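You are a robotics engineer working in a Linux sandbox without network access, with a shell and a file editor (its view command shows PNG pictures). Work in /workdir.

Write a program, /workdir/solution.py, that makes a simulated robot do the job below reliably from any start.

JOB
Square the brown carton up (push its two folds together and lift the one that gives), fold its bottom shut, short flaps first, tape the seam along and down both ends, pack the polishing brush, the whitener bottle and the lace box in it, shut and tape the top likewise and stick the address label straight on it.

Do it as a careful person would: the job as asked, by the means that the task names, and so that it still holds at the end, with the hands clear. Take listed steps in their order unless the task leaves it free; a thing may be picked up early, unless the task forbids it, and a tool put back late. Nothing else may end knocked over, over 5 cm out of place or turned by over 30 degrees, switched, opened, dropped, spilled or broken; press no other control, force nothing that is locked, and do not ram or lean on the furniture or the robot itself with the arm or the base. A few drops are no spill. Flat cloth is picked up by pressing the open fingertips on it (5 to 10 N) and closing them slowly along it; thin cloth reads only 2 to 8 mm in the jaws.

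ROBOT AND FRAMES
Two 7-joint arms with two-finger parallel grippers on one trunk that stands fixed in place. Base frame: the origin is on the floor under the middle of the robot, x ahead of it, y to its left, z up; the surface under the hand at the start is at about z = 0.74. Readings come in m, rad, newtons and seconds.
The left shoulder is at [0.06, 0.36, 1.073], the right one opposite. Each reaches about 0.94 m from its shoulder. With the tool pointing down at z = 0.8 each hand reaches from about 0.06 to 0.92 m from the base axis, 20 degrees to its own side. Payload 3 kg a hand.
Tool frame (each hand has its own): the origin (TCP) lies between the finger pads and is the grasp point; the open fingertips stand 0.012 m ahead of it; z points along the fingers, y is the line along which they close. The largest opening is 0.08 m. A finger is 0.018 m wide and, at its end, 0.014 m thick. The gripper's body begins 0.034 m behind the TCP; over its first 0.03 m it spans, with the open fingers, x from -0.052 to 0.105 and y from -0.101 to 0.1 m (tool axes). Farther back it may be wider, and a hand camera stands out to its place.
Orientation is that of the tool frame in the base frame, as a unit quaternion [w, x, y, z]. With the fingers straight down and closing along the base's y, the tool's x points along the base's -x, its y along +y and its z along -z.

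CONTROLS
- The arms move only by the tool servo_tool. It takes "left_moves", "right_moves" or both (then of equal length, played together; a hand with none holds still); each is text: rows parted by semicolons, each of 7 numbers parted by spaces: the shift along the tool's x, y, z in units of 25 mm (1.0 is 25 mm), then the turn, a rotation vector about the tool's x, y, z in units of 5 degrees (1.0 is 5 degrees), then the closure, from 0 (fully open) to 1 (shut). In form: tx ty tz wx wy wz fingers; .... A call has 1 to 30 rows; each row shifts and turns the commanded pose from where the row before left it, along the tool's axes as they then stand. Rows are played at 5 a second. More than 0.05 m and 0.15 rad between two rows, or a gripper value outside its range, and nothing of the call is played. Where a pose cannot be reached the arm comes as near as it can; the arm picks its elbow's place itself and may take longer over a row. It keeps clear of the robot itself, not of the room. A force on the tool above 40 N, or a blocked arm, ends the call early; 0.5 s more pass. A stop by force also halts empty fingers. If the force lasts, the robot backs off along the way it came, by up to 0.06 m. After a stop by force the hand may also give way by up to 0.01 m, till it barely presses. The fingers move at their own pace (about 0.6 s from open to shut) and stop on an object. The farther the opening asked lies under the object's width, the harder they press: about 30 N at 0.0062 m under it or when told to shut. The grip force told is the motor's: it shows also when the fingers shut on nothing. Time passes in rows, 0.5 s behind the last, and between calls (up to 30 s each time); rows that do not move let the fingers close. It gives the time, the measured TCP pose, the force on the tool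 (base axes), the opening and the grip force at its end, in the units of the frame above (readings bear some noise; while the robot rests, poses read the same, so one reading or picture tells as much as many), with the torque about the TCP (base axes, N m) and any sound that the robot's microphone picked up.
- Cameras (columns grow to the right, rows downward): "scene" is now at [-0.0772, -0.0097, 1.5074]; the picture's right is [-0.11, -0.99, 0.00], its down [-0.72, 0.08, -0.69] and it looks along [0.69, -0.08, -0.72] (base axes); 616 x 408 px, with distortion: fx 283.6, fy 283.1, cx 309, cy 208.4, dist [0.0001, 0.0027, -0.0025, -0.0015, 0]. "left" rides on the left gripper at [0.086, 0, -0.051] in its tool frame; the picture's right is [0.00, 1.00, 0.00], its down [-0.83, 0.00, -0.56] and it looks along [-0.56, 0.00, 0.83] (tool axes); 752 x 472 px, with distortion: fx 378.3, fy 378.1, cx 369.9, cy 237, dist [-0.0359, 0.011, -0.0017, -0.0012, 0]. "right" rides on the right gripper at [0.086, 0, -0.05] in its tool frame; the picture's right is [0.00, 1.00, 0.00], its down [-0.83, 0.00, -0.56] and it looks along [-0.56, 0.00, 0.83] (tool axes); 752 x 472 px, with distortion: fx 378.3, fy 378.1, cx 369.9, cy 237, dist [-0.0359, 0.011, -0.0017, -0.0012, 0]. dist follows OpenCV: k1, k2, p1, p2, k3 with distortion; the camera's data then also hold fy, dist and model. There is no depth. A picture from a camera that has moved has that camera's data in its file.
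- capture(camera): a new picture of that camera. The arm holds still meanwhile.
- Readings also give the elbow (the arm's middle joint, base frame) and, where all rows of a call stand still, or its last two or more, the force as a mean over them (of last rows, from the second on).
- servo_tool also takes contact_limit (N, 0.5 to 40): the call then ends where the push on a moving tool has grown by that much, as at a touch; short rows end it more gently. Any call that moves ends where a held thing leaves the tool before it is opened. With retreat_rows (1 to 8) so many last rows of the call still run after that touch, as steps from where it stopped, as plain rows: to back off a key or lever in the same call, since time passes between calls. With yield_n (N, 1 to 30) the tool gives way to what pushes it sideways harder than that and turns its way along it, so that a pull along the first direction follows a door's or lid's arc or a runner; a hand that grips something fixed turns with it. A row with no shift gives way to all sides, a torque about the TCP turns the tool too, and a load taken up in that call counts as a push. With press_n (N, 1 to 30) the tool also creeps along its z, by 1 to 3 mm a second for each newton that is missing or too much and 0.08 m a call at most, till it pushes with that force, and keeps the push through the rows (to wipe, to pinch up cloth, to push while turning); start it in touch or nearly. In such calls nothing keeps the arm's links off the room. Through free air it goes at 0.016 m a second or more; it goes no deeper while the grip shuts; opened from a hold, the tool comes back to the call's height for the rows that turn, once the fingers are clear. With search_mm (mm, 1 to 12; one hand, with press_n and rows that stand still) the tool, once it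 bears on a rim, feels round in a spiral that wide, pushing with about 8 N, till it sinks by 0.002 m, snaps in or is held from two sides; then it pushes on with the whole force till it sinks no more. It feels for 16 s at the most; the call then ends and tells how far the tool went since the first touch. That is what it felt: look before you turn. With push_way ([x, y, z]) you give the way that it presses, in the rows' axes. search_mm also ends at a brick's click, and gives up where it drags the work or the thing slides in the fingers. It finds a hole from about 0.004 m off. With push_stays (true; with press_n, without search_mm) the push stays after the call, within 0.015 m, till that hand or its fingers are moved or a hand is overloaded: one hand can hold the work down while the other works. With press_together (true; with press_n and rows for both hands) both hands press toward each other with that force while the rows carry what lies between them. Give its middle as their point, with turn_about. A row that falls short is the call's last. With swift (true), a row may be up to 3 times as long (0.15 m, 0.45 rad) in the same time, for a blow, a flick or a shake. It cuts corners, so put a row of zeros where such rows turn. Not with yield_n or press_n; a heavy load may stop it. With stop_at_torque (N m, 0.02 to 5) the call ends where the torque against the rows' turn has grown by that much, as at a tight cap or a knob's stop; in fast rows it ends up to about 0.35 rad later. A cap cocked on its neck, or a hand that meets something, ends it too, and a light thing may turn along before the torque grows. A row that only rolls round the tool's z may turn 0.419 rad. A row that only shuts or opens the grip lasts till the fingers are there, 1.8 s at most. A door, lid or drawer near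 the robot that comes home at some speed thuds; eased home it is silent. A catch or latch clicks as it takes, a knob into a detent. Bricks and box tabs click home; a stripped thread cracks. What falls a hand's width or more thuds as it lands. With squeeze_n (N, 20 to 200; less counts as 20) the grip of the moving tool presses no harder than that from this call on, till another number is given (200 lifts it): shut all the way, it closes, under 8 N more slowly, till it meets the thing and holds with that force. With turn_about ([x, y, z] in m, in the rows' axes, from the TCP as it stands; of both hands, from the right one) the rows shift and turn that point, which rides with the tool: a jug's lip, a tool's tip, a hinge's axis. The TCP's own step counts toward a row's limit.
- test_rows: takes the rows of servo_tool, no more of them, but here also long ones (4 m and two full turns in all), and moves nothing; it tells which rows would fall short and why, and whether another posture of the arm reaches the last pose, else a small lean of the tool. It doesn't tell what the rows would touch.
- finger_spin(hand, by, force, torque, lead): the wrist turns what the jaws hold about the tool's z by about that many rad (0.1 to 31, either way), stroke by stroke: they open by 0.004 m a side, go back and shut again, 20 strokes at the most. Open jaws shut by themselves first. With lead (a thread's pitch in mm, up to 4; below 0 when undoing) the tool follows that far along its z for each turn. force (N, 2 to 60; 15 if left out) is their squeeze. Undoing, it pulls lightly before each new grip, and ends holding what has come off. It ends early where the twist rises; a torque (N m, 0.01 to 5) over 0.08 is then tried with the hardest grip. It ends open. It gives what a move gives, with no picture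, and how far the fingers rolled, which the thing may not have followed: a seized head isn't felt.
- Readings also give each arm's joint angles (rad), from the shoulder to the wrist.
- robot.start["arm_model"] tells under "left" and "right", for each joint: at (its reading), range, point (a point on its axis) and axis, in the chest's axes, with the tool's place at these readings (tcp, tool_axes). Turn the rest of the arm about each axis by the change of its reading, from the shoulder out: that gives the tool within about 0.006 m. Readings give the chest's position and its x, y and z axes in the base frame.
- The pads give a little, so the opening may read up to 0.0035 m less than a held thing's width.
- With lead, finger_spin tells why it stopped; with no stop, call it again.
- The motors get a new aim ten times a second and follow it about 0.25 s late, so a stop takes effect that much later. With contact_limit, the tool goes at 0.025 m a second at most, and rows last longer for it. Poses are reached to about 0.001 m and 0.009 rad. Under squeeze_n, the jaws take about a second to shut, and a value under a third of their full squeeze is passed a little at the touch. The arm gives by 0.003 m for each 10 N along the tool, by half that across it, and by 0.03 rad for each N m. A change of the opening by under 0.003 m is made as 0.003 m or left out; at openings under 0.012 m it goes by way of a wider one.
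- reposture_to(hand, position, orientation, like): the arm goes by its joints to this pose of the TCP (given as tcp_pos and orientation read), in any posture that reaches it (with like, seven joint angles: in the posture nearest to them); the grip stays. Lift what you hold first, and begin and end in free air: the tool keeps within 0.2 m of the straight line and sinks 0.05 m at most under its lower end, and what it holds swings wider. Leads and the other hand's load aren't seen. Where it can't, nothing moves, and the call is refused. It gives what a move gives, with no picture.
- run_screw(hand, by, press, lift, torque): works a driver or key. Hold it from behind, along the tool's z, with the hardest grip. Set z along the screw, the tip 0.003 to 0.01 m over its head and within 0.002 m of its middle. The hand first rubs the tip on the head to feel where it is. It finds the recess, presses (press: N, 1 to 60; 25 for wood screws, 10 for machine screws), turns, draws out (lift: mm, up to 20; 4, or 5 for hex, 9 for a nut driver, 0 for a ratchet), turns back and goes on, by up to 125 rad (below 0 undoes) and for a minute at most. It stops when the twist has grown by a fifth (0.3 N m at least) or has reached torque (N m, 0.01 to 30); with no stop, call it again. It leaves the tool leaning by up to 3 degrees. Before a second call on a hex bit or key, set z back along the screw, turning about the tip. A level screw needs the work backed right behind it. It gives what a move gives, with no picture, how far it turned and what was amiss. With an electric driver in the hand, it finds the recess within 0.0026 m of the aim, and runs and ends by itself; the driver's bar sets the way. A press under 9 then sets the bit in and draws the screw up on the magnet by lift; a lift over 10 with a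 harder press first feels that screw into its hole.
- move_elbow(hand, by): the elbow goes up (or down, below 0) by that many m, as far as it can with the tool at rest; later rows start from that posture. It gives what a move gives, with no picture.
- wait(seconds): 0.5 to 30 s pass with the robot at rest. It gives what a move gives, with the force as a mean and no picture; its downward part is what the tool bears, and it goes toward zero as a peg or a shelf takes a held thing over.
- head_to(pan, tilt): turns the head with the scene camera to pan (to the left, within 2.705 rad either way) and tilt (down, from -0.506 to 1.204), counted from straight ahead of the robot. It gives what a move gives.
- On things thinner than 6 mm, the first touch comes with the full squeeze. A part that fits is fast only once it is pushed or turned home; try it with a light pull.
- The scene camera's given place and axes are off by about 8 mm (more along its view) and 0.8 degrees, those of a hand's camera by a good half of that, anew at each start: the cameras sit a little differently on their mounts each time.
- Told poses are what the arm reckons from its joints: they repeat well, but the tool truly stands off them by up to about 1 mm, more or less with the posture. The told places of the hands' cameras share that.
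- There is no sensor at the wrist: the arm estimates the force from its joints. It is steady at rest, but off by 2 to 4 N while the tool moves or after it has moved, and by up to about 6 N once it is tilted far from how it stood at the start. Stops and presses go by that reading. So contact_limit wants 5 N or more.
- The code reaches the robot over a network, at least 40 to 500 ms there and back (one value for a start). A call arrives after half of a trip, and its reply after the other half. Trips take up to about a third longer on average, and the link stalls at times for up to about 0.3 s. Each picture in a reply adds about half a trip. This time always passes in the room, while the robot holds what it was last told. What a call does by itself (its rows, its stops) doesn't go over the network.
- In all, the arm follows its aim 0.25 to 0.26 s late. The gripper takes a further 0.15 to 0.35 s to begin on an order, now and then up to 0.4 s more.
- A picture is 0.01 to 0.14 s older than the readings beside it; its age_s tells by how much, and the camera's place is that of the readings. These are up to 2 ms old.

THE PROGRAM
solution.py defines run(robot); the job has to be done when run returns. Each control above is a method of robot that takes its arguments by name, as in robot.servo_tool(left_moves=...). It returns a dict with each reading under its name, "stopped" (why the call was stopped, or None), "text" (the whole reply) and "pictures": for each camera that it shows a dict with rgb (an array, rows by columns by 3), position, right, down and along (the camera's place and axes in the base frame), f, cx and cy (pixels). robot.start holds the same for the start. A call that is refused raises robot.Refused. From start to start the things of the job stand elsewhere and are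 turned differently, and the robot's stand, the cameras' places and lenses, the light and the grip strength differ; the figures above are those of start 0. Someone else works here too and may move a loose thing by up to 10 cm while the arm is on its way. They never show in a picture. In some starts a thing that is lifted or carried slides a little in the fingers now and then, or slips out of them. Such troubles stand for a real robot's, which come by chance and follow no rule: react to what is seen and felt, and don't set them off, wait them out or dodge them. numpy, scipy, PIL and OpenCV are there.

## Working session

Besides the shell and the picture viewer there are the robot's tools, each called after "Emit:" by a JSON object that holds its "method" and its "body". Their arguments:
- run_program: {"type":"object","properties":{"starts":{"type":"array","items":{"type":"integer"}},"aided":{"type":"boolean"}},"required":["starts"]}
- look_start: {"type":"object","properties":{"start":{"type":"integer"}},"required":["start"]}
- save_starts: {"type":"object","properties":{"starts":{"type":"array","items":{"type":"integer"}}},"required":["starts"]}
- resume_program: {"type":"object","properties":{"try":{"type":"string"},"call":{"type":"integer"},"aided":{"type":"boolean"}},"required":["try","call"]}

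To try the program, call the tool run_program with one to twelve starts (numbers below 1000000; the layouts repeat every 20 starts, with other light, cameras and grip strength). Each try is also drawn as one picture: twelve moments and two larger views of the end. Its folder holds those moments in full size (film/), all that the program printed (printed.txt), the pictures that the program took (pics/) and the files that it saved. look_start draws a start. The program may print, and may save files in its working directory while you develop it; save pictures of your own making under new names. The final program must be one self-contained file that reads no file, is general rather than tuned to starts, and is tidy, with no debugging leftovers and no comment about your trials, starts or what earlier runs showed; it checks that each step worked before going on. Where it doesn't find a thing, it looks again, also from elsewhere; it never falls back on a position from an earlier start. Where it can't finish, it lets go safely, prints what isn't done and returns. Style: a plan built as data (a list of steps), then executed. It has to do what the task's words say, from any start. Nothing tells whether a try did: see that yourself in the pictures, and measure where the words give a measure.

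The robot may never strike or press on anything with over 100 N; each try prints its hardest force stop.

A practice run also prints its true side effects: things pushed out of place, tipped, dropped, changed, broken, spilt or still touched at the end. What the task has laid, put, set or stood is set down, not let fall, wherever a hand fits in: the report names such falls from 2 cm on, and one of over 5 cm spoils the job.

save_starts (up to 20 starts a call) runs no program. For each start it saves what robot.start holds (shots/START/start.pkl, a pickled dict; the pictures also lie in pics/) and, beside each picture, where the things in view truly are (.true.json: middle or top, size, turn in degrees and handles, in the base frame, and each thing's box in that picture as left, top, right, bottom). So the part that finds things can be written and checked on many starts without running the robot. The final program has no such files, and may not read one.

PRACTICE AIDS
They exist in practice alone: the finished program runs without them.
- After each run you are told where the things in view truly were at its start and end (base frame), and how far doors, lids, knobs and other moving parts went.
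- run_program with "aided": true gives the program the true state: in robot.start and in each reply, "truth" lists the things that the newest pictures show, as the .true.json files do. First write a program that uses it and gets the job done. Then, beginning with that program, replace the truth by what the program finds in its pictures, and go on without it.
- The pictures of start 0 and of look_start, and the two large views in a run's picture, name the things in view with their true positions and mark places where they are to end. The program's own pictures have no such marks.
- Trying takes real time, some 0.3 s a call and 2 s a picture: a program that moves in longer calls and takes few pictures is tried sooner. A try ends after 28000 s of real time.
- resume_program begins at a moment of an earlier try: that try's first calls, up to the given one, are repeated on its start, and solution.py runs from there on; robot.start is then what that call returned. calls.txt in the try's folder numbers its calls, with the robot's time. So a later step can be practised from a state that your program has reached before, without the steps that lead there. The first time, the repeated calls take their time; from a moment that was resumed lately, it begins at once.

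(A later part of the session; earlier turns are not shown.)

```bash
cd /workdir; cat parts/50_ways.py parts/60_bench.py
```

```text
# ---------------------------------------------------------------- ways to set the carton up

def shut_tips(point, normal, R):
    """The pose in which the shut fingertips touch a surface at a point."""
    own = np.abs(normal @ R)
    return placed(point + normal * (0.009 * own[0] + 0.014 * own[1]), R, TIP * Z, 0.0)


def with_hover(poses, height, gap=None):
    """The poses, begun and ended from above."""
    return [shifted(poses[0], height * Z, gap), *poses, shifted(poses[-1], height * Z, gap)]


def glide(first, last, steps):
    """Cartons evenly spaced from after the first up to the last."""
    return [first.with_numbers(first.numbers() + (last.numbers() - first.numbers()) * k / steps)
            for k in range(1, steps + 1)]


def dragging_ways(path, hand):
    """The shut fingers press on the flat carton and draw it along."""
    end = -1 if hand == "left" else 1
    ways = []
    for yaw, nearer in itertools.product((0, 45, -45, 90, -90), (0, 0.07)):
        spots = [c.middle + end * (0.14 - 0.0005 * abs(yaw)) * c.along - nearer * c.across for c in path]
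        poses = [placed(spot + (TABLE + 0.008 + 0.002 * end) * Z, tool_axes(-Z, -end * heading(c.yaw + yaw)), TIP * Z, 0.0)
                 for spot, c in zip(spots, path)]
        ways.append(Way(with_hover(poses, 0.08), cost=0.003 * abs(yaw) + 2 * nearer))
    return ways


def opening_ways(carton, hand):
    """The fingertips' edges push the two folds together; the right one follows its fold up and back."""
    outward, lean = (-carton.along, 6) if hand == "left" else (carton.along, 8)
    R = tool_axes(leaning(outward, lean), -carton.along)
    poses = []
    for shear, apart in ((2, 0.019), (2, 0), *((a, 0) for a in (5, 8, 14, 21, 30, 40, 50, 60, 70, 80, 89, 75, 60, 45, 35, 25)),
                         (25, 0.012)):
        squeeze = np.interp(shear, (2, 10, 30), (0.007, 0.005, 0.001)) - apart
        fold = np.interp(shear, (2, 90), (0, 0.02)) - (LENGTH + WIDTH) / 2
        if hand == "left":
            stop = max(CARD * sin(shear), (CARD - 0.0612 * cos(shear)) / sin(shear) + 0.0368)
            along, up = fold - stop + squeeze, 0.003
        else:
            along, up = fold + LENGTH + WIDTH * cos(shear) - squeeze, 0.003 + WIDTH * sin(shear)
        edge = vec(-0.009 if hand == "left" else 0.009, 0, TIP)
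        poses.append(placed(carton.middle + along * carton.along + (TABLE + up) * Z, R, edge, 0.0))
    return [Way(with_hover(poses, 0.11))]


def standing_ways(carton, goal):
    """One finger hooks under the upper layer's near flap; the hand tips the tube up, pinches it and sets it down."""
    span = HEIGHT + 2 * FLAP
    pivot = carton.middle + carton.across * span / 2 + TABLE * Z
    lip = -carton.across * span + (CARD + WIDTH * sin(carton.shear)) * Z
    drag = goal.at(0, WIDTH * sin(goal.shear) / 2, FLAP) - (pivot + turn(-carton.along, 90) @ lip)
    ways = []
    for camera, pitch, skew, along in itertools.product((1, -1), (40, 50), (-15, 0, 30), (0, 0.05)):
        def hold(angle, gap, by=0.0 * Z):
            R = tool_axes(leaning(-carton.across, 90 - max(angle, pitch)), -camera * carton.along) @ turn(Y, skew)
            point = pivot + turn(-carton.along, angle) @ lip + along * carton.along + by
            return placed(point, R, vec(0, -camera * gap / 2, -0.013 + 0.0002 * abs(skew)), gap)

        poses = [hold(0, 0.05, by) for by in (0.1 * Z - 0.05 * carton.across, -0.01 * Z - 0.035 * carton.across, -0.01 * Z)]
        poses += [hold(angle, 0.05) for angle in (0, 10, 20, 28, 35)]
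        poses += [hold(35, gap) for gap in (0.04, 0.03, 0.02, 0.01, 0)]
        poses += [hold(35 + 55 * k, 0, k * (drag + 0.008 * Z)) for k in np.linspace(0, 1, 7)[1:]]
        poses += [hold(90, 0, drag)]
        poses += [poses[-1]._replace(gap=0.04), shifted(poses[-1], 0.08 * Z, 0.04)]
        ways.append(Way(poses, cost=0.01 * (pitch - 40) + 0.003 * abs(skew) + 2 * along))
    return ways


def pinching_ways(path, hand):
    """The hand pinches a short flap of the standing carton and goes along with it through a path."""
    lifts = [0] + [0.003] * (len(path) - 2) + [0]
    ways = []
    for end in (1, -1):
        for camera in (1, -1):
            poses = []
            for carton, lift in zip(path, lifts):
                run = heading(carton.yaw + carton.shear)
                point = carton.at(end * LENGTH / 2, 0, 0.06 + lift) + end * cross(run, Z) * CARD / 2
                poses.append(Pose(point, tool_axes(-Z, camera * run), 0.0))
            poses = [poses[0]._replace(gap=0.045), *poses, poses[-1]._replace(gap=0.045)]
            ways.append(Way(with_hover(poses, 0.07), end if hand == "left" else -end))
    return ways


# ---------------------------------------------------------------- ways to shut and tape it

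def short_flap_ways(carton, hand):
    """The open hand's inner finger folds a short flap in and down, then creases it against its wall."""
    line = [(-0.025, 0.125), (-0.025, 0.065), (-0.01, 0.065), (0.015, 0.055), (0.03, 0.04), (0.04, 0.02), (0.042, 0),
            (0.042, -0.038), (0.026, -0.038), (0.042, -0.038), (0.042, 0.02), (0.03, 0.125)]
    ways = []
    for end in (1, -1):
        out = end * carton.along
        for side in (1, -1):
            R = tool_axes(-Z, side * carton.across * cos(20) + out * sin(20))
            inner = vec(0, -0.047 * np.sign(R[:, 1] @ out), TIP)
            poses = [placed(carton.at(end * (LENGTH / 2 - d), 0, z - 0.003), R, inner, OPEN) for d, z in line]
            ways.append(Way(poses, end if hand == "left" else -end))
    return ways


def long_flap_ways(carton, hand):
    """The shut fingers push a long flap over from outside, press it and lift off."""
    line = [(0, 0.125, 0.03), (0, 0.066, 0.03), (0, 0.066, 0.004), (15, 0.066, 0), (35, 0.06, 0), (60, 0.052, 0),
            (78, 0.045, 0), (92, 0.042, 0), (50, 0.052, 0.004), (25, 0.08, 0.02), (0, 0.125, 0.03)]
    ways = []
    for side in (1, -1):
        out = side * carton.across
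        holds = [(tool_axes(leaning(out, lean), turn(Z, yaw) @ out), 0.004 * abs(lean - 20) + 0.003 * abs(yaw))
                 for lean in (0, 15, 30, 45) for yaw in (-30, 0, 30)]
        for end in (1, -1):
            for skew in (0, 30, 60):
                towards = end * carton.along * cos(skew) + out * sin(skew)
                holds.append((tool_axes(leaning(towards, 24), towards), 0.15))
        for R, cost in holds:
            poses = []
            for angle, radius, off in line:
                normal = out * cos(angle) + Z * sin(angle)
                point = carton.at(0, side * WIDTH / 2, 0) + radius * (Z * cos(angle) - out * sin(angle))
                poses.append(shut_tips(point + normal * (CARD + off), normal, R))
            ways.append(Way(poses, side if hand == "left" else -side, cost))
    return ways


Grip = namedtuple("Grip", "point axes")
ROLLER, ROLLER_RADIUS = vec(0.142, -0.0495, 0.77), 0.012
GUN_GRIPS = [Grip(vec(-0.046, -0.017, 0.77), tool_axes(leaning(-X, tilt), camera * X))
             for camera, tilt in ((-1, 0), (1, 0), (1, 25))]
HANDOVER, RESUME, TOP_GIVE = 6, 9, 0.006


def carried(grip, balls):
    """A thing's balls in the axes of the tool that holds it."""
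    return np.array([(centre - grip.point) @ grip.axes for centre, _ in balls]), np.array([r for _, r in balls])


def gun_load(grip):
    level = ROLLER[2] * Z
    balls = [(level + vec(0.036, 0.01, 0) + 0.028 * heading(a), 0.031) for a in range(0, 360, 60)]
    balls += [(ROLLER + z * Z, 0.013) for z in (-0.015, 0.015)] + [(level + vec(0.105, -0.028, 0), 0.026)]
    return carried(grip, balls + [(level + vec(x, -0.017, 0), 0.018) for x in (-0.08, -0.11, -0.138)])


def fetching_ways(pose, grip):
    """The hand comes down on a thing that stands at a pose."""
    hold = Pose(posed(grip.point, pose), turn(Z, pose[2]) @ grip.axes, 0.06)
    return [Way([shifted(hold, 0.11 * Z), hold], note=grip)]


def tape_ways(carton, grip):
    """The gun's roller runs up one end wall, along the seam and down the other end wall, clearing the corners."""
    end, r = LENGTH / 2 + CARD, ROLLER_RADIUS
    wall, top = end + r - 0.012, r - TOP_GIVE
    ways = []
    for way in (1, -1):
        travel = way * carton.along
        for first, last, cost in ((-10, 51, 0), (3, 46, 0.1)):
            line = [(-end - 0.05, 0.04, first), (-end - 0.03, -0.058, first), (-wall, -0.058, first),
                    (-wall, r + 0.012, first), (-end + 0.008, top, first / 2), (-end + 0.004, top, first / 2),
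                    (-0.06, top, 8), (-0.02, top, 16), (0.02, top, 24), (0.06, top - 0.001, 33),
                    (end - 0.003, top - 0.001, last), (end + 0.028, r, last), (end + 0.028, -0.014, last),
                    (wall, -0.014, last), (wall, 0, last), (wall, -0.056, last),
                    (end + 0.035, -0.055, last), (end + 0.07, 0.06, 35)]
            poses = []
            for along, up, lean in line:
                x, y = leaning(travel, lean), leaning(travel, 90 + lean)
                axes = np.column_stack([x, y, cross(x, y)])
                roller = carton.at(way * along, 0, CARD + up)
                poses.append(Pose(roller + axes @ (grip.point - ROLLER), axes @ grip.axes, 0.0))
            ways.append(Way(poses, way, cost, grip))
    return ways


def holding_ways(carton, way):
    """At the seam's far end each fingertip takes a long flap down, closing in as the flap does."""
    ways = []
    for yaw, lean, camera in itertools.product((0, 12, -12, 24, -24), (0, 25, 45), (1, -1)):
        towards = way * heading(carton.yaw + yaw)
        R = tool_axes(leaning(towards, lean), camera * towards)
        ways.append(Way([placed(carton.at(way * (0.1 - 0.04 * abs(sin(yaw))), 0, up), R,
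                                vec(-camera * 0.009 * bool(lean), 0, TIP), gap)
                         for up, gap in ((0.09, OPEN), (0.052, OPEN), (0.025, 0.063), (CARD, 0.058))], cost=0.005 * abs(yaw)))
    return ways


def steadying_ways(carton, way):
    """The shut fingers press on the top, behind the gun or beside its track."""
    ways = []
    for along, across in ((-0.05, 0), (-0.1, 0), (-0.1, 0.06), (-0.1, -0.06), (-0.04, 0.06), (0.03, -0.072)):
        for azimuth, (lean, camera) in itertools.product(range(0, 360, 45), ((20, 0), (20, 90), (45, 180))):
            R = tool_axes(leaning(heading(azimuth), lean), heading(azimuth + camera))
            pose = shut_tips(carton.at(way * along, way * across, CARD), Z, R)
            ways.append(Way([shifted(pose, up * Z) for up in (0.05, 0.015, 0)], cost=abs(along) + 5 * abs(across)))
    return ways


def inspecting_ways(carton, way):
    """The hand's camera looks at one end of the seam and the wall below it."""
    ways = []
    for yaw, slant, camera in itertools.product((0, 25, -25), (48, 36, 24), (1, -1)):
        out = way * heading(carton.yaw + yaw)
        eye = carton.at(way * 0.09, 0, 0) - 0.28 * leaning(out, slant)
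        pose = placed(eye, tool_axes(leaning(out, slant - 30 * camera), camera * out), CAMERA, OPEN)
        ways.append(Way([pose], cost=0.004 * abs(yaw) + 0.015 * (48 - slant)))
    return ways


def turning_ways(carton, place, hand):
    """The hands' spread fingertips press on opposite walls, lift the carton to a place and roll it over there."""
    wall = round(((90 if hand == "left" else -90) - place.yaw) / 90)
    half = (WIDTH if wall % 2 else LENGTH) / 2 + CARD
    before, after = RIM[BOTTOM_UP] - 0.075, RIM[UPRIGHT] - HEIGHT + 0.075
    ways = []
    for sense, first, last, level in itertools.product((1, -1), (58, 35), (42, 28), (50, 90, 130)):
        def clamp(at, roll, lean, z, off=-0.004):
            out = heading(at.yaw + 90 * wall)
            R = turn(out, roll * (sense if hand == "left" else -sense)) @ tool_axes(leaning(out, 90 - lean), Z)
            return placed(at.middle + (half + off) * out + z * Z, R, vec(0.009 * np.clip(lean / 8, -1, 1), 0, TIP), 0.06)

        poses = [clamp(carton, 0, first, before + up, off) for up, off in ((0.11, 0.03), (0, 0.02), (0, -0.004), (0.02, -0.004))]
        poses += [clamp(at, 0, lean, z) for at, lean, z in zip(
            glide(carton, place, 3), np.linspace(first, 35, 4)[1:], (before + 0.03, before + 0.05, 0.95))]
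        poses += [clamp(place, roll, np.interp(roll, (0, level - 40, level + 40, 180), (35, 25, -25, -last)), 0.95)
                  for roll in range(20, 181, 20)]
        poses += [clamp(place, 180, -last, after + up, off)
                  for up, off in ((0.02, -0.004), (-0.001, -0.004), (0, 0.015), (0.12, 0.05))]
        ways.append(Way(poses, sense, 0.003 * abs(level - 90) / 2))
    return ways

# ---------------------------------------------------------------- what is known of the workplace

def blocks_of(name, pose):
    """Blocks that cover a thing where it stands."""
    def block(x, y, yaw, length, width, height):
        return upright_block(posed(vec(x, y, 0), pose), pose[2] + yaw, length, width, TABLE, TABLE + height)

    if name == GUN:
        return ([block(0.036, 0.011, yaw, 0.104, 0.06, 0.058) for yaw in (0, 60, 120)]
                + [block(-0.088, -0.017, 0, 0.135, 0.035, 0.048), block(0.115, -0.03, -30, 0.09, 0.04, 0.058)])
    if name == LEAFLET:
        axes = turn(Z, pose[2]) @ turn(Y, 19)
        return [Block(posed(TABLE * Z, pose) + axes @ vec(0.074, 0, 0.15), axes, vec(0.08, 0.215, 0.16))]
    return [block(*{BOX: (0, 0, 0, 0.085, 0.048, 0.03), BRUSH: (0, 0, 0, 0.12, 0.042, 0.038),
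                    BOTTLE: (0, 0, 0, 0.04, 0.04, 0.071), LABEL: (0.014, 0, 0, 0.142, 0.12, 0.076)}[name])]


def looking_ways(target, gap):
    """The hand's camera circles over a point."""
    ways = []
    for first in range(0, 360, 45):
        poses = []
        for azimuth in range(first, first + 151, 30):
            R = tool_axes(leaning(heading(azimuth), -17), heading(azimuth))
            poses.append(placed(target - 0.34 * leaning(heading(azimuth), 17), R, CAMERA, gap))
        ways.append(Way(poses))
    return ways


def for_both(ways, *arguments):
    return {hand: ways(*arguments, hand) for hand in HANDS}


class Bench:
    """The robot's knowledge of the table and what is on it, and the means to keep that up to date."""

    def __init__(self, robot):
        self.robot = robot
        self.hands = Hands(robot)
        self.planner = self.hands.planner
        self.mounts = {camera: np.zeros(6) for camera in ("scene", *HANDS)}
        self.table, self.fixed = None, []
        self.carton, self.maybe = None, []
        self.things, self.held, self.grips = {}, {}, {}

    @property
    def edge(self):
        return self.table.centre[0] - self.table.half[0]

    def blocks(self, *without):
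        """Everything that is not to be touched."""
        return self.fixed + [block for name, pose in self.things.items() if name not in without
                             for block in blocks_of(name, pose)]

    def everything(self):
        return self.blocks() + ([self.carton.block()] if self.carton else [])

    # looking

    def view(self, camera="scene"):
        return View(self.robot.capture(camera=camera)["pictures"][camera], self.mounts[camera], self.hands.all_balls())

    def free(self, view):
        """Where a picture shows the table's top, hidden neither by the arms nor by the carton."""
        floor = view.on_level(view.rays, TABLE)
        free = (view.arm_depth > 2) & (np.abs(floor - self.table.centre)[..., :2] < self.table.half[:2] - 0.004).all(2)
        if self.carton and self.carton.shear > 10:
            free &= ~cv2.dilate(shape_of(view, view.project(self.carton.panels())).astype(np.uint8), np.ones((5, 5))).astype(bool)
        return free

    def sight(self, view, name, near=None, seen=0.7):
        """The best sighting of a thing, or None."""
        for s in sightings(view, KINDS[name], self.free(view)):
            if s.match > 0.55 and s.seen > seen and (near is None or math.dist(s.pose[:2], near[:2]) < 0.16):
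                return s
        return None

    def note_room(self, view):
        """Walls behind and to the right of the table, cupboards behind the robot, and the leaflets."""
        self.table = table_top(view)
        right = self.table.centre[1] - self.table.half[1]
        self.fixed = [upright_block((self.edge + 1.2, 0), 0, 1, 4, 0, 2.5),
                      upright_block((0.5, right - 0.52), 0, 4, 1, 0, 2.5),
                      upright_block((self.edge - 0.96, right - 0.05), 0, 1, 1, 0, 2.5)]
        for s in sightings(view, KINDS[LEAFLET], self.free(view)):
            if s.match > 0.7 and s.seen > 0.15 and s.pose[0] > self.edge + 0.3 and abs(s.pose[2]) < 40:
                self.fixed += blocks_of(LEAFLET, s.pose)

    def aim_head(self, pan=0.0, tilt=0.0):
        self.hands.now = self.robot.head_to(pan=math.atan2(-0.1, self.edge + 0.3) + pan,
                                            tilt=math.atan2(0.7, self.edge + 0.28) + tilt)

    def review(self, view):
        """Notes the new places of things that have been moved, and names them."""
        moved = []
        for name, pose in self.things.items():
            s = self.sight(view, name, pose, seen=0.6)
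            if s and math.dist(s.pose[:2], pose[:2]) > 0.012:
                self.things[name] = s.pose
                moved.append(name)
        return moved

    def fit_carton(self, view, guesses, reach):
        fits = [refine_carton(view, guess) for guess in search_carton(view, guesses, reach)]
        return max(fits, key=lambda fit: fit[1], default=(None, 0))

    def expect(self, likeliest, *others):
        """Notes the states that the next move may leave the carton in."""
        self.maybe = [likeliest, self.carton, *others]
        self.carton = likeliest

    def locate(self):
        """Clears the view and finds the carton and the loose things anew."""
        self.hands.park(self.everything())
        view = self.view()
        carton, score = self.fit_carton(view, self.maybe, 0.035)
        if score < 0.8:
            turned = [c._replace(yaw=c.yaw + yaw) for c in self.maybe for yaw in range(-24, 25, 6)]
            carton, score = max((carton, score), self.fit_carton(view, turned, 0.12), key=lambda fit: fit[1])
        if score < 0.65:
            raise Trouble("the carton is not to be made out")
        self.carton, self.maybe = carton, [carton]
        self.review(view)
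        return carton

    def recheck(self):
        """Makes sure that nothing was moved while the arms were on their way."""
        view = self.view()
        shifts = np.array([(x, y, 0) for x in np.arange(-0.11, 0.111, 0.005) for y in np.arange(-0.11, 0.111, 0.005)])
        scores = carton_scores(view, self.carton, shifts)
        here = scores[np.linalg.norm(shifts, axis=1) < 0.008].max()
        moved = self.review(view) + ["carton"] * bool(scores.max() > max(here + 0.1, 0.6))
        if moved:
            raise Trouble("moved meanwhile: " + ", ".join(moved))

    # reaching

    def choose(self, ways, bulk=(), without=(), each=12):
        """The merit and the best choice for each hand that has ways; another hand is taken as parked."""
        rated = {}
        for h in ways:
            rated[h] = self.planner.rate(h, ways[h], self.blocks(*without), bulk, self.hands.load[h], each)
            if not rated[h]:
                return 0, None
        if len(rated) == 2:
            return self.planner.pair(rated["left"], rated["right"])
        merit, choice = beside(rated[h], *self.hands.parked_balls(OTHER[h]))
        return merit, choice and {h: choice}

    def choose_either(self, ways, **options):
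        return max((self.choose({h: ways}, **options) for h in HANDS), key=lambda rated: rated[0])

    def usable_grips(self, name, hand, grips):
        """Those of the grips with which the hand can pick a thing up where it stands."""
        key = (name, hand, *self.things[name])
        if key not in self.grips:
            self.grips[key] = [grip for grip in grips if self.choose(
                {hand: fetching_ways(self.things[name], grip)}, without=[name], each=THOROUGH)[0] > 0.4]
        return self.grips[key]

    def take_up(self, rated, busy=None):
        """Brings the hands to the beginnings of their chosen ways. Gives the ways' poses."""
        if not rated[1]:
            raise Trouble("the arms cannot reach there")
        self.hands.take_up(rated[1], self.everything(), busy)
        return {h: choice.way.poses for h, choice in rated[1].items()}

    def begin(self, rated):
        """Takes up the chosen ways, sets the fingers and looks once more."""
        tracks = self.take_up(rated)
        self.hands.play(tracks, 0, 1, hold=2)
        self.recheck()
        return tracks
```

```bash
cd /workdir; cat parts/70_steps.py parts/72_square.py parts/74_shut.py
```

```text
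# ---------------------------------------------------------------- the steps

def find_things(bench):
    """Finds the loose things with the head's camera, turning the head where one is missing."""
    seen = {}
    for pan, tilt in ((0, 0), (0.3, 0), (-0.3, 0), (0, 0.25), (0, -0.25)):
        bench.aim_head(pan, tilt)
        view = bench.view()
        if not seen:
            bench.note_room(view)
        for name in (*GOODS, LABEL, GUN):
            if not seen.get(name):
                seen[name] = bench.sight(view, name, seen=0.5)
        if all(seen.values()):
            if pan or tilt:
                bench.aim_head()
            bench.things = {name: s.pose for name, s in seen.items()}
            return seen
    raise Trouble("not found: " + ", ".join(name for name in seen if not seen[name]))


def survey(bench):
    """Finds everything, and sets the three cameras right against each other on the loose things."""
    hands = bench.hands
    bench.note_room(View(bench.robot.start["pictures"]["scene"], bench.mounts["scene"], hands.all_balls()))
    hands.park(bench.blocks())
    seen = {name: [s] for name, s in find_things(bench).items()}
    for hand, names in (("left", (*GOODS, LABEL)), ("right", (GUN,))):
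        places = np.array([bench.things[name][:2] for name in names])
        target = vec(*(places.min(0) + places.max(0)) / 2, TABLE + 0.04)
        poses = bench.take_up(bench.choose({hand: looking_ways(target, OPEN)}))[hand]
        for part in (poses[:1], poses[1:4], poses[4:]):
            hands.move(hand, *part, swing=0.145, hold=1)
            view = bench.view(hand)
            for name in names:
                seen[name] += filter(None, [bench.sight(view, name, bench.things[name])])
    hands.park(bench.blocks())
    view = bench.view()
    for name, first in list(bench.things.items()):
        again = bench.sight(view, name, first, seen=0.5)
        if len(seen[name]) < 3 or not again or math.dist(again.pose[:2], first[:2]) > 0.008:
            del seen[name]
            continue
        period = 360 if name == GUN else 180
        seen[name] = [s._replace(pose=vec(*s.pose[:2], first[2] + wrap(s.pose[2] - first[2], period)))
                      for s in seen[name] + [again]]
    if GUN not in seen or len(seen) < 3:
        raise Trouble("too few things were seen from all sides")
    poses = calibrate(seen, bench.mounts)
    bench.things = {name: poses[name] if name in poses else getattr(bench.sight(view, name, seen=0.5), "pose", pose)
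                    for name, pose in bench.things.items()}
    bench.note_room(view)
    between_y = (bench.things[LABEL][1] + bench.things[GUN][1]) / 2
    guesses = [Carton(LYING, bench.edge + 0.2, between_y, yaw, 2) for yaw in range(-135, -44, 3)]
    bench.carton, score = bench.fit_carton(view, guesses, 0.16)
    if score < 0.7:
        raise Trouble("the flat carton is not to be seen")
    bench.maybe = [bench.carton]


def best_of(candidates, rate, enough=0.8, limit=None):
    """The first candidate that is rated well enough, else the best. `rate` is told the merit to beat."""
    best = (0, None)
    for candidate in itertools.islice(candidates, limit):
        best = max(best, (rate(candidate, best[0]), candidate), key=lambda rated: rated[0])
        if best[0] >= enough:
            break
    return best


def slides(bench):
    """Free paths along which the flat carton can be slid, the shortest first."""
    carton, blocks = bench.carton, bench.blocks()
    outline = carton._replace(x=0, y=0, yaw=0).points()
    needed = min(0.012, carton.room(blocks) - 0.001)
    queue, met = [(0, (0, 0, 0), [])], {(0, 0, 0)}
    while queue:
        far, cell, path = heapq.heappop(queue)
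        here = carton.with_numbers(carton.numbers() + np.pad(vec(0.015, 0.015, 5) * cell, (0, 5)))
        room = clearance(posed(outline, here[1:4]), 0.0, blocks)
        if room < needed or here.x < bench.edge + 0.07 or far > 0.35:
            continue
        if room > 0.012:
            yield path + [here]
        for step in itertools.product((-1, 0, 1), repeat=3):
            beyond = tuple(np.add(cell, step))
            if beyond not in met:
                met.add(beyond)
                heapq.heappush(queue, (far + 0.015 * np.linalg.norm(step), beyond, path + [here]))


def opened(flat):
    x, y, _ = flat.middle - 0.003 * flat.along
    return flat._replace(x=x, y=y, shear=22)


def standing_plan(bench, carton, each=12):
    """The merit, the choice and the goal for standing the lying carton up."""
    plans = [(0, None, None)]
    for further in (0, 0.05, -0.05):
        goal = Carton(BOTTOM_UP, *(carton.middle + further * carton.across)[:2], carton.yaw, 40)
        if goal.room(bench.blocks()) > 0.02 and goal.overhang(bench.edge) < -0.01:
            plans.append((*bench.choose_either(standing_ways(carton, goal), each=each), goal))
    return max(plans, key=lambda plan: plan[0])


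def opening_merit(bench, flat, to_beat=0):
    if min(flat.x - 0.1, flat.x - flat.along[0] * (LENGTH + WIDTH) / 2) < bench.edge:
        return 0
    merit = bench.choose(for_both(opening_ways, flat), each=6)[0]
    return min(merit, standing_plan(bench, opened(flat), each=3)[0]) if merit > to_beat else 0


def slide_clear(bench):
    """Slides the flat carton to where the hands can open it and stand it up."""
    hands = bench.hands

    def rate(path, to_beat):
        merit = opening_merit(bench, path[-1], to_beat)
        return min(merit, 2 * bench.choose(for_both(dragging_ways, path), each=4)[0]) if merit > to_beat else 0

    for _ in range(4):
        if bench.carton.shear > 15 or opening_merit(bench, bench.carton) > 0.45:
            return
        merit, path = best_of(slides(bench), rate, 0.9)
        if not path:
            raise Trouble("there is no room to open the carton")
        if len(path) == 1:
            return
        tracks = bench.begin(bench.choose(for_both(dragging_ways, path)))
        bench.expect(path[-1], *path[1:-1:3])
        hands.follow({h: [shifted(poses[1], 0.012 * Z)] for h, poses in tracks.items()})
        hands.play(tracks, 1, 2, step=0.004, hold=1)
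        hands.play(tracks, 2, -1, step=0.012, swing=0.05, hold=1)
        hands.play(tracks, -1)
        bench.locate()
    raise Trouble("the flat carton did not follow the fingers")


def open_carton(bench):
    hands, flat = bench.hands, bench.carton
    if flat.shear > 15:
        return
    tracks = bench.begin(bench.choose(for_both(opening_ways, flat)))
    bench.expect(opened(flat), *(opened(flat)._replace(shear=shear) for shear in (10, 15, 20, 30, 35, 40)))
    hands.play(tracks, 1, 2, step=0.025, hold=1)
    hands.play(tracks, 2, 3, step=0.004, hold=1)
    hands.play(tracks, 3, 7, step=0.005)
    hands.play(tracks, 7, 14, step=0.012, hold=8)
    hands.play(tracks, 14, step=0.025)
    if bench.locate().shear < 15:
        raise Trouble("the carton did not open")


def stand_up(bench):
    hands, lying = bench.hands, bench.carton
    if lying.stance != LYING:
        return
    *rated, goal = standing_plan(bench, lying)
    tracks = bench.begin(rated)
    bench.expect(goal, *(goal._replace(shear=shear) for shear in (28, 34, 46, 52, 60)))
    hands.play(tracks, 1, 4, step=0.02)
    hands.play(tracks, 4, 13, step=0.012, hold=3)
    check_pinch(hands, tracks)
    hands.play(tracks, 13, -2, step=0.015, hold=2)
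    hands.play(tracks, -2, -1, hold=3)
    hands.play(tracks, -1)
    if bench.locate().stance == LYING:
        raise Trouble("the carton did not stand up")


def check_pinch(hands, tracks):
    for hand in tracks:
        if not 0.0012 < hands.gap(hand) < 0.007:
            raise Trouble(f"the {hand} hand missed the flap")


def carry(bench, rated, goal, hold_at=None):
    """Pinches short flaps of the standing carton and takes it along the chosen ways."""
    hands = bench.hands
    tracks = bench.begin(rated)
    bench.expect(goal, *(goal._replace(shear=shear) for shear in (66, 74, 82, 98, 106)))
    hands.play(tracks, 1, 2, step=0.02)
    hands.play(tracks, 2, 3, hold=4)
    check_pinch(hands, tracks)
    if hold_at:
        hands.play(tracks, 3, 3 + hold_at, step=0.015, swing=0.1, hold=5)
    hands.play(tracks, 3 + (hold_at or 0), -2, step=0.015, swing=0.1, hold=2)
    hands.play(tracks, -2, -1, hold=3)
    hands.play(tracks, -1)
    return bench.locate()


def places_near(bench, carton, reach, yaws):
    """Free places for the standing carton, the nearest first."""
    steps = np.arange(-reach, reach + 0.001, 0.025)
    places = [carton._replace(x=carton.x + x, y=carton.y + y, yaw=carton.yaw + yaw) for x in steps for y in steps for yaw in yaws]
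    places.sort(key=lambda c: math.dist(c[1:3], carton[1:3]) + 0.001 * abs(c.yaw - carton.yaw))
    return (c for c in places if c.overhang(bench.edge) < -0.012 and c.room(bench.blocks()) > 0.02)


def true_up(bench):
    """Shears the standing carton past the square by as much as it springs back."""
    spring = 45
    for _ in range(4):
        carton = bench.carton
        if abs(carton.shear - 90) < 2.5:
            return
        peak = 90 + math.copysign(spring, 90 - carton.shear)

        def plan(square, each):
            sheared = square._replace(shear=peak)
            path = [carton, *glide(carton, square, 5), *glide(square, sheared, 4), *glide(sheared, square, 4)]
            if min(c.room(bench.blocks()) for c in path[2:]) < 0.012 or max(c.overhang(bench.edge) for c in path) > 0.01:
                return 0, None
            return bench.choose(for_both(pinching_ways, path), bulk=[carton.body()], each=each)

        places = places_near(bench, carton._replace(shear=90), 0.1, (0, -15, 15, -30, 30))
        place = best_of(places, lambda place, to_beat: plan(place, 6)[0], limit=150)[1]
        if not place:
            raise Trouble("there is no room to square the carton")
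        carry(bench, plan(place, THOROUGH), place, hold_at=9)
    raise Trouble("the carton does not stay square")


def fold_short_flaps(bench):
    hands, carton = bench.hands, bench.carton
    if min(carton.flaps[1::2]) > 82:
        return
    tracks = bench.begin(bench.choose(for_both(short_flap_ways, carton), bulk=[carton.body()]))
    bench.expect(*(carton._replace(flaps=(carton.flaps[0], angle, carton.flaps[2], angle)) for angle in (96, 84, 72, 108)))
    hands.play(tracks, 1, 2, step=0.025)
    hands.play(tracks, 2, 8, step=0.01)
    hands.play(tracks, 8, 9, step=0.004)
    hands.wait(6)
    hands.play(tracks, 9, step=0.025)
    if min(bench.locate().flaps[1::2]) < 82:
        raise Trouble("the short flaps do not stay down")


def fold_long_flaps(bench):
    hands, carton = bench.hands, bench.carton
    if min(carton.flaps[::2]) > 36:
        return
    tracks = bench.begin(bench.choose(for_both(long_flap_ways, carton), bulk=[carton.body()]))
    bench.expect(*(carton._replace(flaps=(angle, 90, angle, 90)) for angle in (48, 38, 58, 25)))
    hands.play(tracks, 1, 3, step=0.02)
    hands.play(tracks, 3, 8, step=0.008)
    hands.wait(5)
    hands.play(tracks, 8, step=0.02)
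    if min(bench.locate().flaps[::2]) < 36:
        raise Trouble("the long flaps do not stay folded")


def tape_plan(bench, carton, each, to_beat=0):
    """The merit, the gun's way, and the other hand's ways to hold the carton ahead of the gun and behind it."""
    shut, blocks = carton._replace(flaps=SHUT), bench.blocks(GUN)
    guns = [choice for grip in bench.usable_grips(GUN, "right", GUN_GRIPS)
            for choice in bench.planner.rate("right", tape_ways(shut, grip), blocks, [shut.block()], gun_load(grip), each)]
    holds, best = {}, (to_beat, None)
    for gun in varied(sorted(guns, key=lambda choice: -choice.merit), 8):
        way, (centres, radii) = gun.way.side, gun.balls
        rated = [(gun.merit, gun)]
        for phase, ways in ((slice(HANDOVER + 1), holding_ways), (slice(RESUME, None), steadying_ways)):
            if min(merit for merit, _ in rated) > best[0]:
                if (way, ways) not in holds:
                    holds[way, ways] = bench.planner.rate("left", ways(shut, way), blocks, [shut.block()], each=each // 8 + 1)
                rated.append(beside(holds[way, ways], centres[phase], radii))
        merits, choices = zip(*rated)
        if min(merits) > best[0]:
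            best = min(merits), choices
    return best if best[1] else (0, None)


def shutting_merit(bench, carton, to_beat, each=20):
    merit = tape_plan(bench, carton, each, to_beat)[0]
    for ways in (short_flap_ways, long_flap_ways):
        if merit > to_beat:
            merit = min(merit, bench.choose(for_both(ways, carton), bulk=[carton.body()], each=each // 5)[0])
    return merit


def work_places(bench):
    """Free places for the standing carton, those first that mostly suit both arms: ahead and aslant."""
    places = [bench.carton._replace(x=bench.edge + x, y=y, yaw=bench.carton.yaw + wrap(yaw - bench.carton.yaw, 180), shear=90)
              for x in np.arange(0.11, 0.32, 0.03) for y in np.arange(-0.36, 0.05, 0.04) for yaw in range(0, 180, 10)]
    places.sort(key=lambda c: math.hypot(c.x - 0.5, c.y + 0.18) + 0.003 * abs(wrap(c.yaw - 25, 180)))
    return (c for c in places if c.overhang(bench.edge) < 0.01 and c.room(bench.blocks()) > 0.02)


def carrying_plan(bench, place, each):
    """The empty carton is drawn to a place by its short flaps; it takes both hands while it can still shear."""
    carton = bench.carton
    steps = 2 + round(math.dist(carton[1:3], place[1:3]) / 0.06 + abs(place.yaw - carton.yaw) / 20)
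    path = [carton, *glide(carton, place, steps)]
    if min(c.room(bench.blocks()) for c in path[1:]) < 0.012:
        return 0, None
    ways = for_both(pinching_ways, path)
    if carton.stance == UPRIGHT:
        return bench.choose_either(ways["left"], bulk=[carton.body()], each=each)
    return bench.choose(ways, bulk=[carton.body()], each=each)


def move_to_work_place(bench, merit_of):
    """Brings the standing carton to where the arms can do the coming work on it."""
    def rate(place, to_beat):
        merit = merit_of(bench, place, to_beat)
        return min(merit, 2 * carrying_plan(bench, place, 4)[0]) if merit > to_beat else 0

    for enough in (0.8, 0.4, 0.3, 0.2):
        if merit_of(bench, bench.carton, 0, THOROUGH) > enough:
            return
        place = best_of(work_places(bench), rate, 0.85, limit=400)[1]
        if not place:
            break
        carry(bench, carrying_plan(bench, place, THOROUGH), place)
    raise Trouble("there is no place to work on the carton")


def take(bench, hand, name, grip, load, gap):
    """Picks a thing up from the table."""
    hands = bench.hands
    tracks = bench.begin(bench.choose({hand: fetching_ways(bench.things[name], grip)}, without=[name], each=THOROUGH))
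    hands.play(tracks, 1, step=0.015, hold=1)
    hands.grip({hand: 0}, hold=4)
    if abs(hands.gap(hand) - gap) > 0.005:
        raise Trouble(f"the {hand} hand missed the {name}")
    bench.held[hand], hands.load[hand] = (name, grip, bench.things.pop(name)), load
    hands.shift(hand, 0.11 * Z, step=0.015)


def put_back(bench, hand):
    """Sets what a hand holds down where it was taken from."""
    hands = bench.hands
    name, grip, pose = bench.held[hand]
    hover, hold = bench.take_up(bench.choose({hand: fetching_ways(pose, grip)}, each=THOROUGH))[hand]
    hands.move(hand, shifted(hold, 0.02 * Z, 0), step=0.015)
    hands.move(hand, hold._replace(gap=0), step=0.004, hold=1)
    hands.grip({hand: hold.gap})
    del bench.held[hand]
    bench.things[name], hands.load[hand] = pose, NO_LOAD
    hands.move(hand, hover, step=0.025)


def press_down(bench, choice):
    """The left hand comes down on the carton's top while the right one stays where it is."""
    hands = bench.hands
    hands.grip({"left": choice.way.poses[0].gap})
    hover, near, *down = bench.take_up((choice.merit, {"left": choice}), busy="right")["left"]
    hands.move("left", near, step=0.02)
    hands.move("left", *down, shifted(down[-1], -0.01 * Z), step=0.005, hold=1)
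    if not -0.004 < hands.pose("left").p[2] - down[-1].p[2] < 0.006:
        raise Trouble("the left hand does not rest on shut flaps")
    return hover


def tape_seam(bench):
    hands, carton = bench.hands, bench.carton
    merit, choices = tape_plan(bench, carton, THOROUGH)
    if not choices:
        raise Trouble("the tape gun cannot be led over the carton")
    gun, ahead, behind = choices
    take(bench, "right", GUN, gun.way.note, gun_load(gun.way.note), 0.022)
    tracks = bench.take_up((merit, {"right": gun}))
    bench.recheck()
    hover = press_down(bench, ahead)
    bench.expect(carton._replace(flaps=SHUT))
    hands.play(tracks, 1, 2, step=0.02)
    hands.play(tracks, 2, 4, step=0.006)
    longer = hands.feel_down("right", tracks["right"][4], 0.016, 0.02) - TOP_GIVE
    nose = gun.way.note.axes.T @ X
    tracks = {"right": [shifted(pose, -longer * pose.R @ nose) for pose in tracks["right"]]}
    hands.play(tracks, 4, HANDOVER + 1, step=0.008, swing=0.05)
    hands.move("left", hover, step=0.02)
    hands.park(bench.everything(), busy="right")
    hands.play(tracks, HANDOVER + 1, RESUME + 1, step=0.008, swing=0.05)
    hover = press_down(bench, behind)
    hands.play(tracks, RESUME + 1, -5, step=0.008, swing=0.05)
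    hands.play(tracks, -5, -2, step=0.005, hold=1)
    hands.play(tracks, -2, step=0.02)
    hands.move("left", hover, step=0.02)
    put_back(bench, "right")
    if not bench.locate().shut:
        raise Trouble("the tape does not hold the flaps")
    check_tape(bench)


def check_tape(bench):
    """Looks with a hand's camera whether the tape runs along each half of the seam and down its end."""
    carton = bench.carton
    for way in (1, -1):
        rated = bench.choose_either(inspecting_ways(carton, way), bulk=[carton.block()])
        view = bench.view(*bench.take_up(rated))
        seam = [carton.at(way * along, 0, CARD) for along in np.arange(0, 0.115, 0.01)]
        wall = [carton.at(way * (LENGTH / 2 + CARD), 0, -down) for down in np.arange(0.01, 0.045, 0.008)]
        points = np.array(seam + wall)
        bare = view.shows(points) & (view.sample(cv2.dilate(view.redness, np.ones((5, 5))), view.project(points)) < 0.22)
        if bare.sum() > 1:
            raise Trouble("there are gaps in the tape")


def turn_over(bench):
    hands, carton = bench.hands, bench.carton
    if carton.stance == UPRIGHT:
        return
    places = [carton._replace(x=bench.edge + x, y=y, yaw=90 * quarter + skew)
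              for x in np.arange(0.12, 0.3, 0.03) for y in np.arange(-0.38, -0.05, 0.04) for skew in (0, -12, 12)
              for quarter in (math.floor(carton.yaw / 90), math.floor(carton.yaw / 90) + 1)]
    places.sort(key=lambda c: math.dist(c[1:3], carton[1:3]) + 0.002 * abs(c.yaw - carton.yaw))

    def plan(place, each):
        if place.overhang(bench.edge) > -0.005 or min(c.room(bench.blocks()) for c in glide(carton, place, 3)) < 0.02:
            return 0, None
        return bench.choose(for_both(turning_ways, carton, place), each=each)

    place = best_of(places, lambda place, to_beat: plan(place, 5)[0])[1]
    if not place:
        raise Trouble("there is no room to turn the carton over")
    tracks = bench.begin(plan(place, THOROUGH))
    bench.expect(Carton(UPRIGHT, place.x, place.y, place.yaw))
    hands.play(tracks, 1, 2, step=0.02)
    hands.play(tracks, 2, 3, step=0.004, hold=2)
    hands.play(tracks, 3, 7, step=0.012, swing=0.06, hold=1)
    bench.view()
    hands.play(tracks, 7, 11, step=0.015, swing=0.08, hold=1)
    bench.view()
    hands.play(tracks, 11, 16, step=0.015, swing=0.08, hold=1)
    bench.view()
    hands.play(tracks, 16, 17, step=0.012, swing=0.08)
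    hands.play(tracks, 17, 18, step=0.004, hold=1)
    hands.play(tracks, 18, 19, step=0.005)
    hands.play(tracks, 19, step=0.02)
    if bench.locate().stance != UPRIGHT:
        raise Trouble("the carton was not turned over")
```

View /workdir/runs/045_start5/film.png

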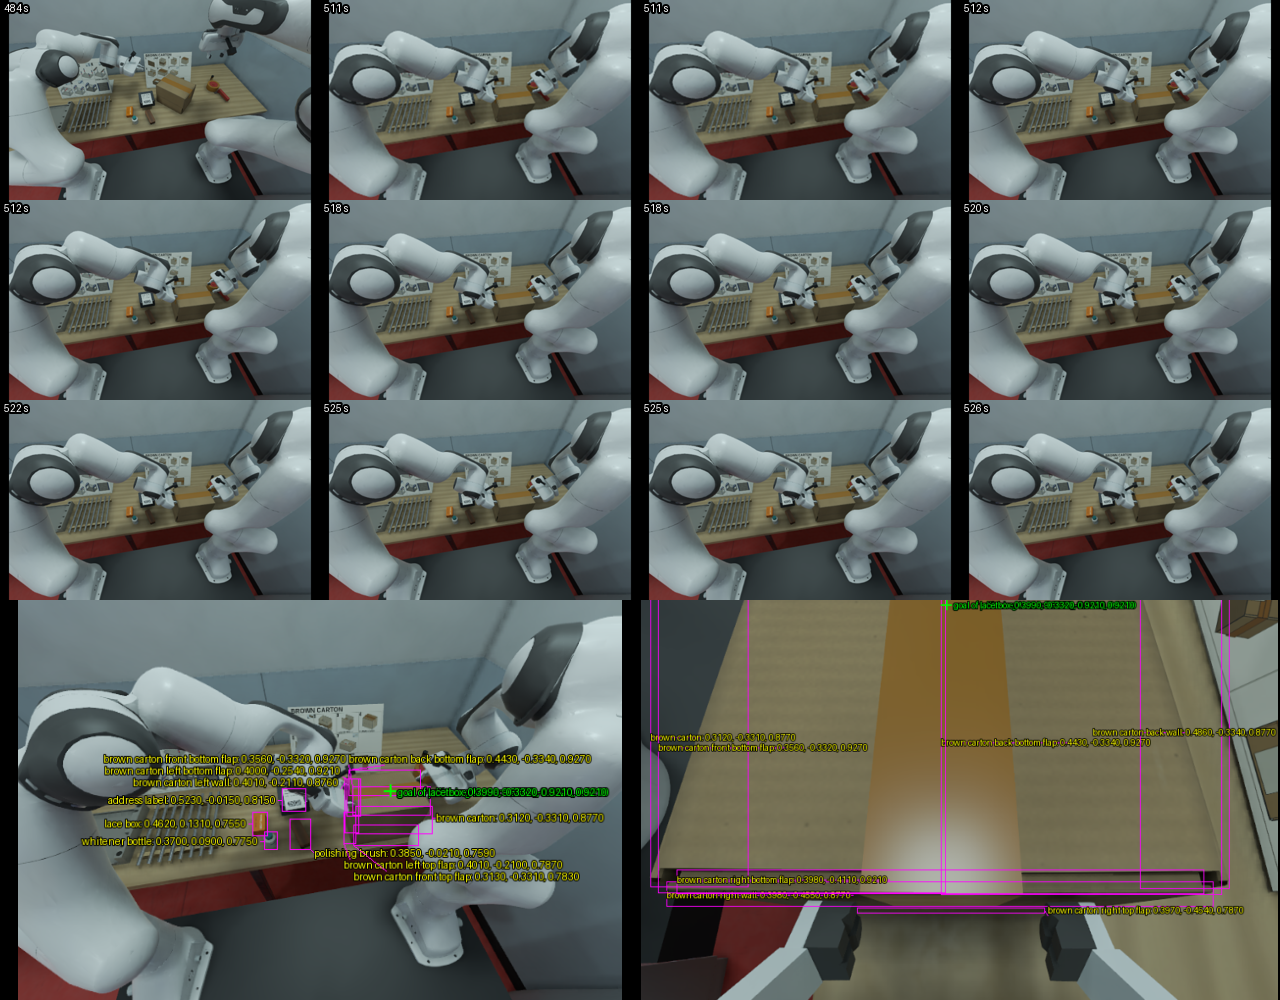

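```bash
cd /workdir; cat runs/045_start5/log.txt | cut -c1-330; ls runs/045_start5 runs/045_start5/pics; cat dev/lg.py; cat mk.py; cat dev/lib.py
```

```text
## 9 exp
511.6 capture {'camera': 'scene'} [0.313, -0.33, 0.876] -91.0/90 LBF=94 RBF=93 LW=90 BBF=90 FBF=90
513.2 servo_tool {'left_moves': 2, 'right_moves': 2} l p[0.4028, -0.1727, 0.9586] F[1.4, -0.4, 0.7] g60.3/0 r p[0.3975, -0.49, 0.9589] F[-1.9, -1.1, 1.5] g60.1/0 []
514.8 servo_tool {'left_moves': 4, 'right_moves': 4} l p[0.4023, -0.1783, 0.8896] F[-0.6, 1.7, 0.5] g60.3/0 r p[0.3975, -0.4851, 0.8893] F[-3.0, -1.6, 2.3] g60.1/0 []
516.5 servo_tool {'left_moves': 5, 'right_moves': 5} l p[0.4038, -0.1931, 0.8891] F[0.0, 13.9, 0.9] g60.3/0 r p[0.3982, -0.47, 0.8905] F[-2.4, -12.8, 2.0] g60.1/0 []
517.5 servo_tool {'left_moves': 1, 'right_moves': 1} l p[0.4038, -0.1956, 0.9258] F[0.1, 6.8, 2.3] g60.3/0 r p[0.3983, -0.4675, 0.9261] F[-2.3, -9.1, 1.2] g60.1/1 []
517.5 capture {'camera': 'scene'} [0.312, -0.33, 0.876] -91.0/90 LW=90 LBF=94 RBF=93 BBF=90 FBF=90
519.5 wait {'seconds': 1} l p[0.4036, -0.1955, 0.9258] F[-0.8, 7.6, 2.7] g60.3/0 r p[0.3979, -0.4674, 0.926] F[-2.6, -7.8, 3.5] g60.1/0 []
519.5 capture {'camera': 'scene'} [0.312, -0.33, 0.876] -91.0/90 LW=90 LBF=94 RBF=93 BBF=90 FBF=90
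521.6 wait {'seconds': 1} l p[0.4036, -0.1955, 0.9258] F[-0.8, 7.6, 2.7] g60.3/0 r p[0.3979, -0.4674, 0.926] F[-2.8, -7.7, 3.6] g60.1/0 []
521.6 capture {'camera': 'scene'} [0.312, -0.33, 0.876] -91.0/90 LW=90 LBF=94 RBF=93 BBF=90 FBF=90
523.7 wait {'seconds': 1} l p[0.4036, -0.1955, 0.9258] F[-0.8, 7.6, 2.7] g60.3/0 r p[0.3979, -0.4674, 0.926] F[-2.8, -7.7, 3.5] g60.1/0 []
525.1 servo_tool {'left_moves': 4, 'right_moves': 4} l p[0.4065, -0.1959, 0.9257] F[0.7, 0.0, 1.0] g60.3/0 r p[0.4003, -0.4716, 0.9214] F[-2.2, -2.6, 0.0] g60.1/0 ['stops so far: 1, the hardest at 46 N', 'stopped in row 3 (right hand): the force on the tool passed its limit at 46 N (the readings are from after the stop); the com
525.1 capture {'camera': 'scene'} [0.312, -0.331, 0.876] -91.0/90 LW=90 LBF=93 RBF=93 BBF=90 FBF=90
runs/045_start5:
calls.txt
film
film.png
log.txt
pics
printed.txt
solution.py

runs/045_start5/pics:
262_scene.json
262_scene.png
263_scene.json
263_scene.png
268_scene.json
268_scene.png
270_scene.json
270_scene.png
272_scene.json
272_scene.png
275_scene.json
275_scene.png
#!/usr/bin/env python3
# lg.py RUN STEP [STEP2]: compact log
import sys,re,glob
d=sorted(glob.glob('/workdir/runs/%s*'%sys.argv[1]))[0]; on=False; a=int(sys.argv[2]); b=int(sys.argv[3]) if len(sys.argv)>3 else a
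for l in open(d+'/log.txt'):
    if l.startswith('##'): on=a<=int(l.split()[1])<=b
    if on:
        l=re.sub(r"'(left|right)_moves': ",lambda m:m[1][0].upper(),l); l=re.sub(r'(\d\.\d{3})\d+',r'\1',l); l=l.replace('servo_tool ','').replace("reposture_to {'hand': ","rp ").replace(', ',' ').replace(' []','').replace("{'camera': ",'')
        l=re.sub(r'(?<![\d.])0\.','.',l)
        print(l.rstrip()[:int(sys.argv[4]) if len(sys.argv)>4 else 230])
#!/usr/bin/env python3
# mk.py [from RUN] FIRST LAST [retry] [extra.py] : development solution.py
import sys,glob,re,py_compile,os
os.chdir('/workdir'); a=sys.argv[1:]; state='None'
if a[0]=='from':
    run=glob.glob('runs/%s*'%a[1])[0]; a=a[2:]
    state=open(glob.glob(run+'/**/state%02d.txt'%int(a[0]),recursive=True)[0]).read(); t=eval(state)['t']
    L=[l for l in open(run+'/calls.txt') if re.search(r'(?<![\d.])%s(?!\d)'%re.escape('%.1f'%t),l[:40])]
    print(run,t,[l[:60] for l in L])
src=''.join(open(f).read() for f in sorted(glob.glob('parts/[0-8]*.py')))+open('dev/run.py').read()
src+='\nFIRST,LAST,RETRY=%s,%s,%s\nSTATE=%s\n'%(a[0],a[1],'retry' in a,state)
for x in a[2:]:
    if x.endswith('.py'): src+=open(x).read()
open('solution.py','w').write(src); py_compile.compile('solution.py',doraise=True)
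import pickle,json,glob,sys,time
exec(''.join(open(f).read() for f in sorted(glob.glob('/workdir/parts/[0-8]*.py'))))
np.set_printoptions(precision=3,suppress=True,linewidth=220)
_r=open('/workdir/dev/run.py').read()
exec(_r[_r.index('def cs('):_r.index('def save(')])
def truth(s):
    T={}
    for f in glob.glob(f'/workdir/shots/{s%20}/pics/*.true.json'):
        for t in json.load(open(f))['things']: T[t['name'].replace('red ','')]=t
    return T
def loadview(f,mounts=None):
    p,m,b=pickle.load(open(f,'rb')); p['rgb']=cv2.imdecode(p['rgb'],1)
    cam='scene' if p['rgb'].shape[1]<700 else ('left' if np.linalg.norm(b[0][8:8+40]-p['position'],axis=1).min()<0.03 else 'right')
    v=View(p,mounts[cam] if mounts else m,b); v.name=cam
    K=np.array([[p['f'],0,p['cx']],[0,p['fy'],p['cy']],[0,0,1]]); v.rgb=cv2.undistort(p['rgb'],K,np.array(p['dist']))
    return v
def state(run,k): return unplain(eval(open(glob.glob(f'/workdir/runs/{run}*/state%02d.txt'%k)[0]).read())['bench'])
def up(v,z): return cv2.resize(v.rgb,None,fx=z,fy=z,interpolation=cv2.INTER_CUBIC)
def px(q,z): return ((q+.5)*z-.5).round().astype(np.int32)
def draw(v,im,c,z,col=(0,255,0)):
    for q in v.project(edge_pieces(v,c)[0](c)): cv2.line(im,tuple(px(q[0],z)),tuple(px(q[-1],z)),col)
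def sheet(ims,cols):
    h=max(i.shape[0] for i in ims); w=max(i.shape[1] for i in ims); W=np.zeros((h*((len(ims)+cols-1)//cols),w*cols,3),np.uint8)
    for k,i in enumerate(ims): W[h*(k//cols):h*(k//cols)+i.shape[0],w*(k%cols):w*(k%cols)+i.shape[1]]=i
    cv2.imwrite('/workdir/my/m.png',W[...,::-1])
class Fake:
    def __init__(s,d): s.start=d
def scene(s):
    b=Bench(Fake(pickle.load(open(f'/workdir/shots/{s}/start.pkl','rb')))); vars(b).update(unplain(pickle.load(open('/workdir/my/scenes.pkl','rb'))[s])); return b
```

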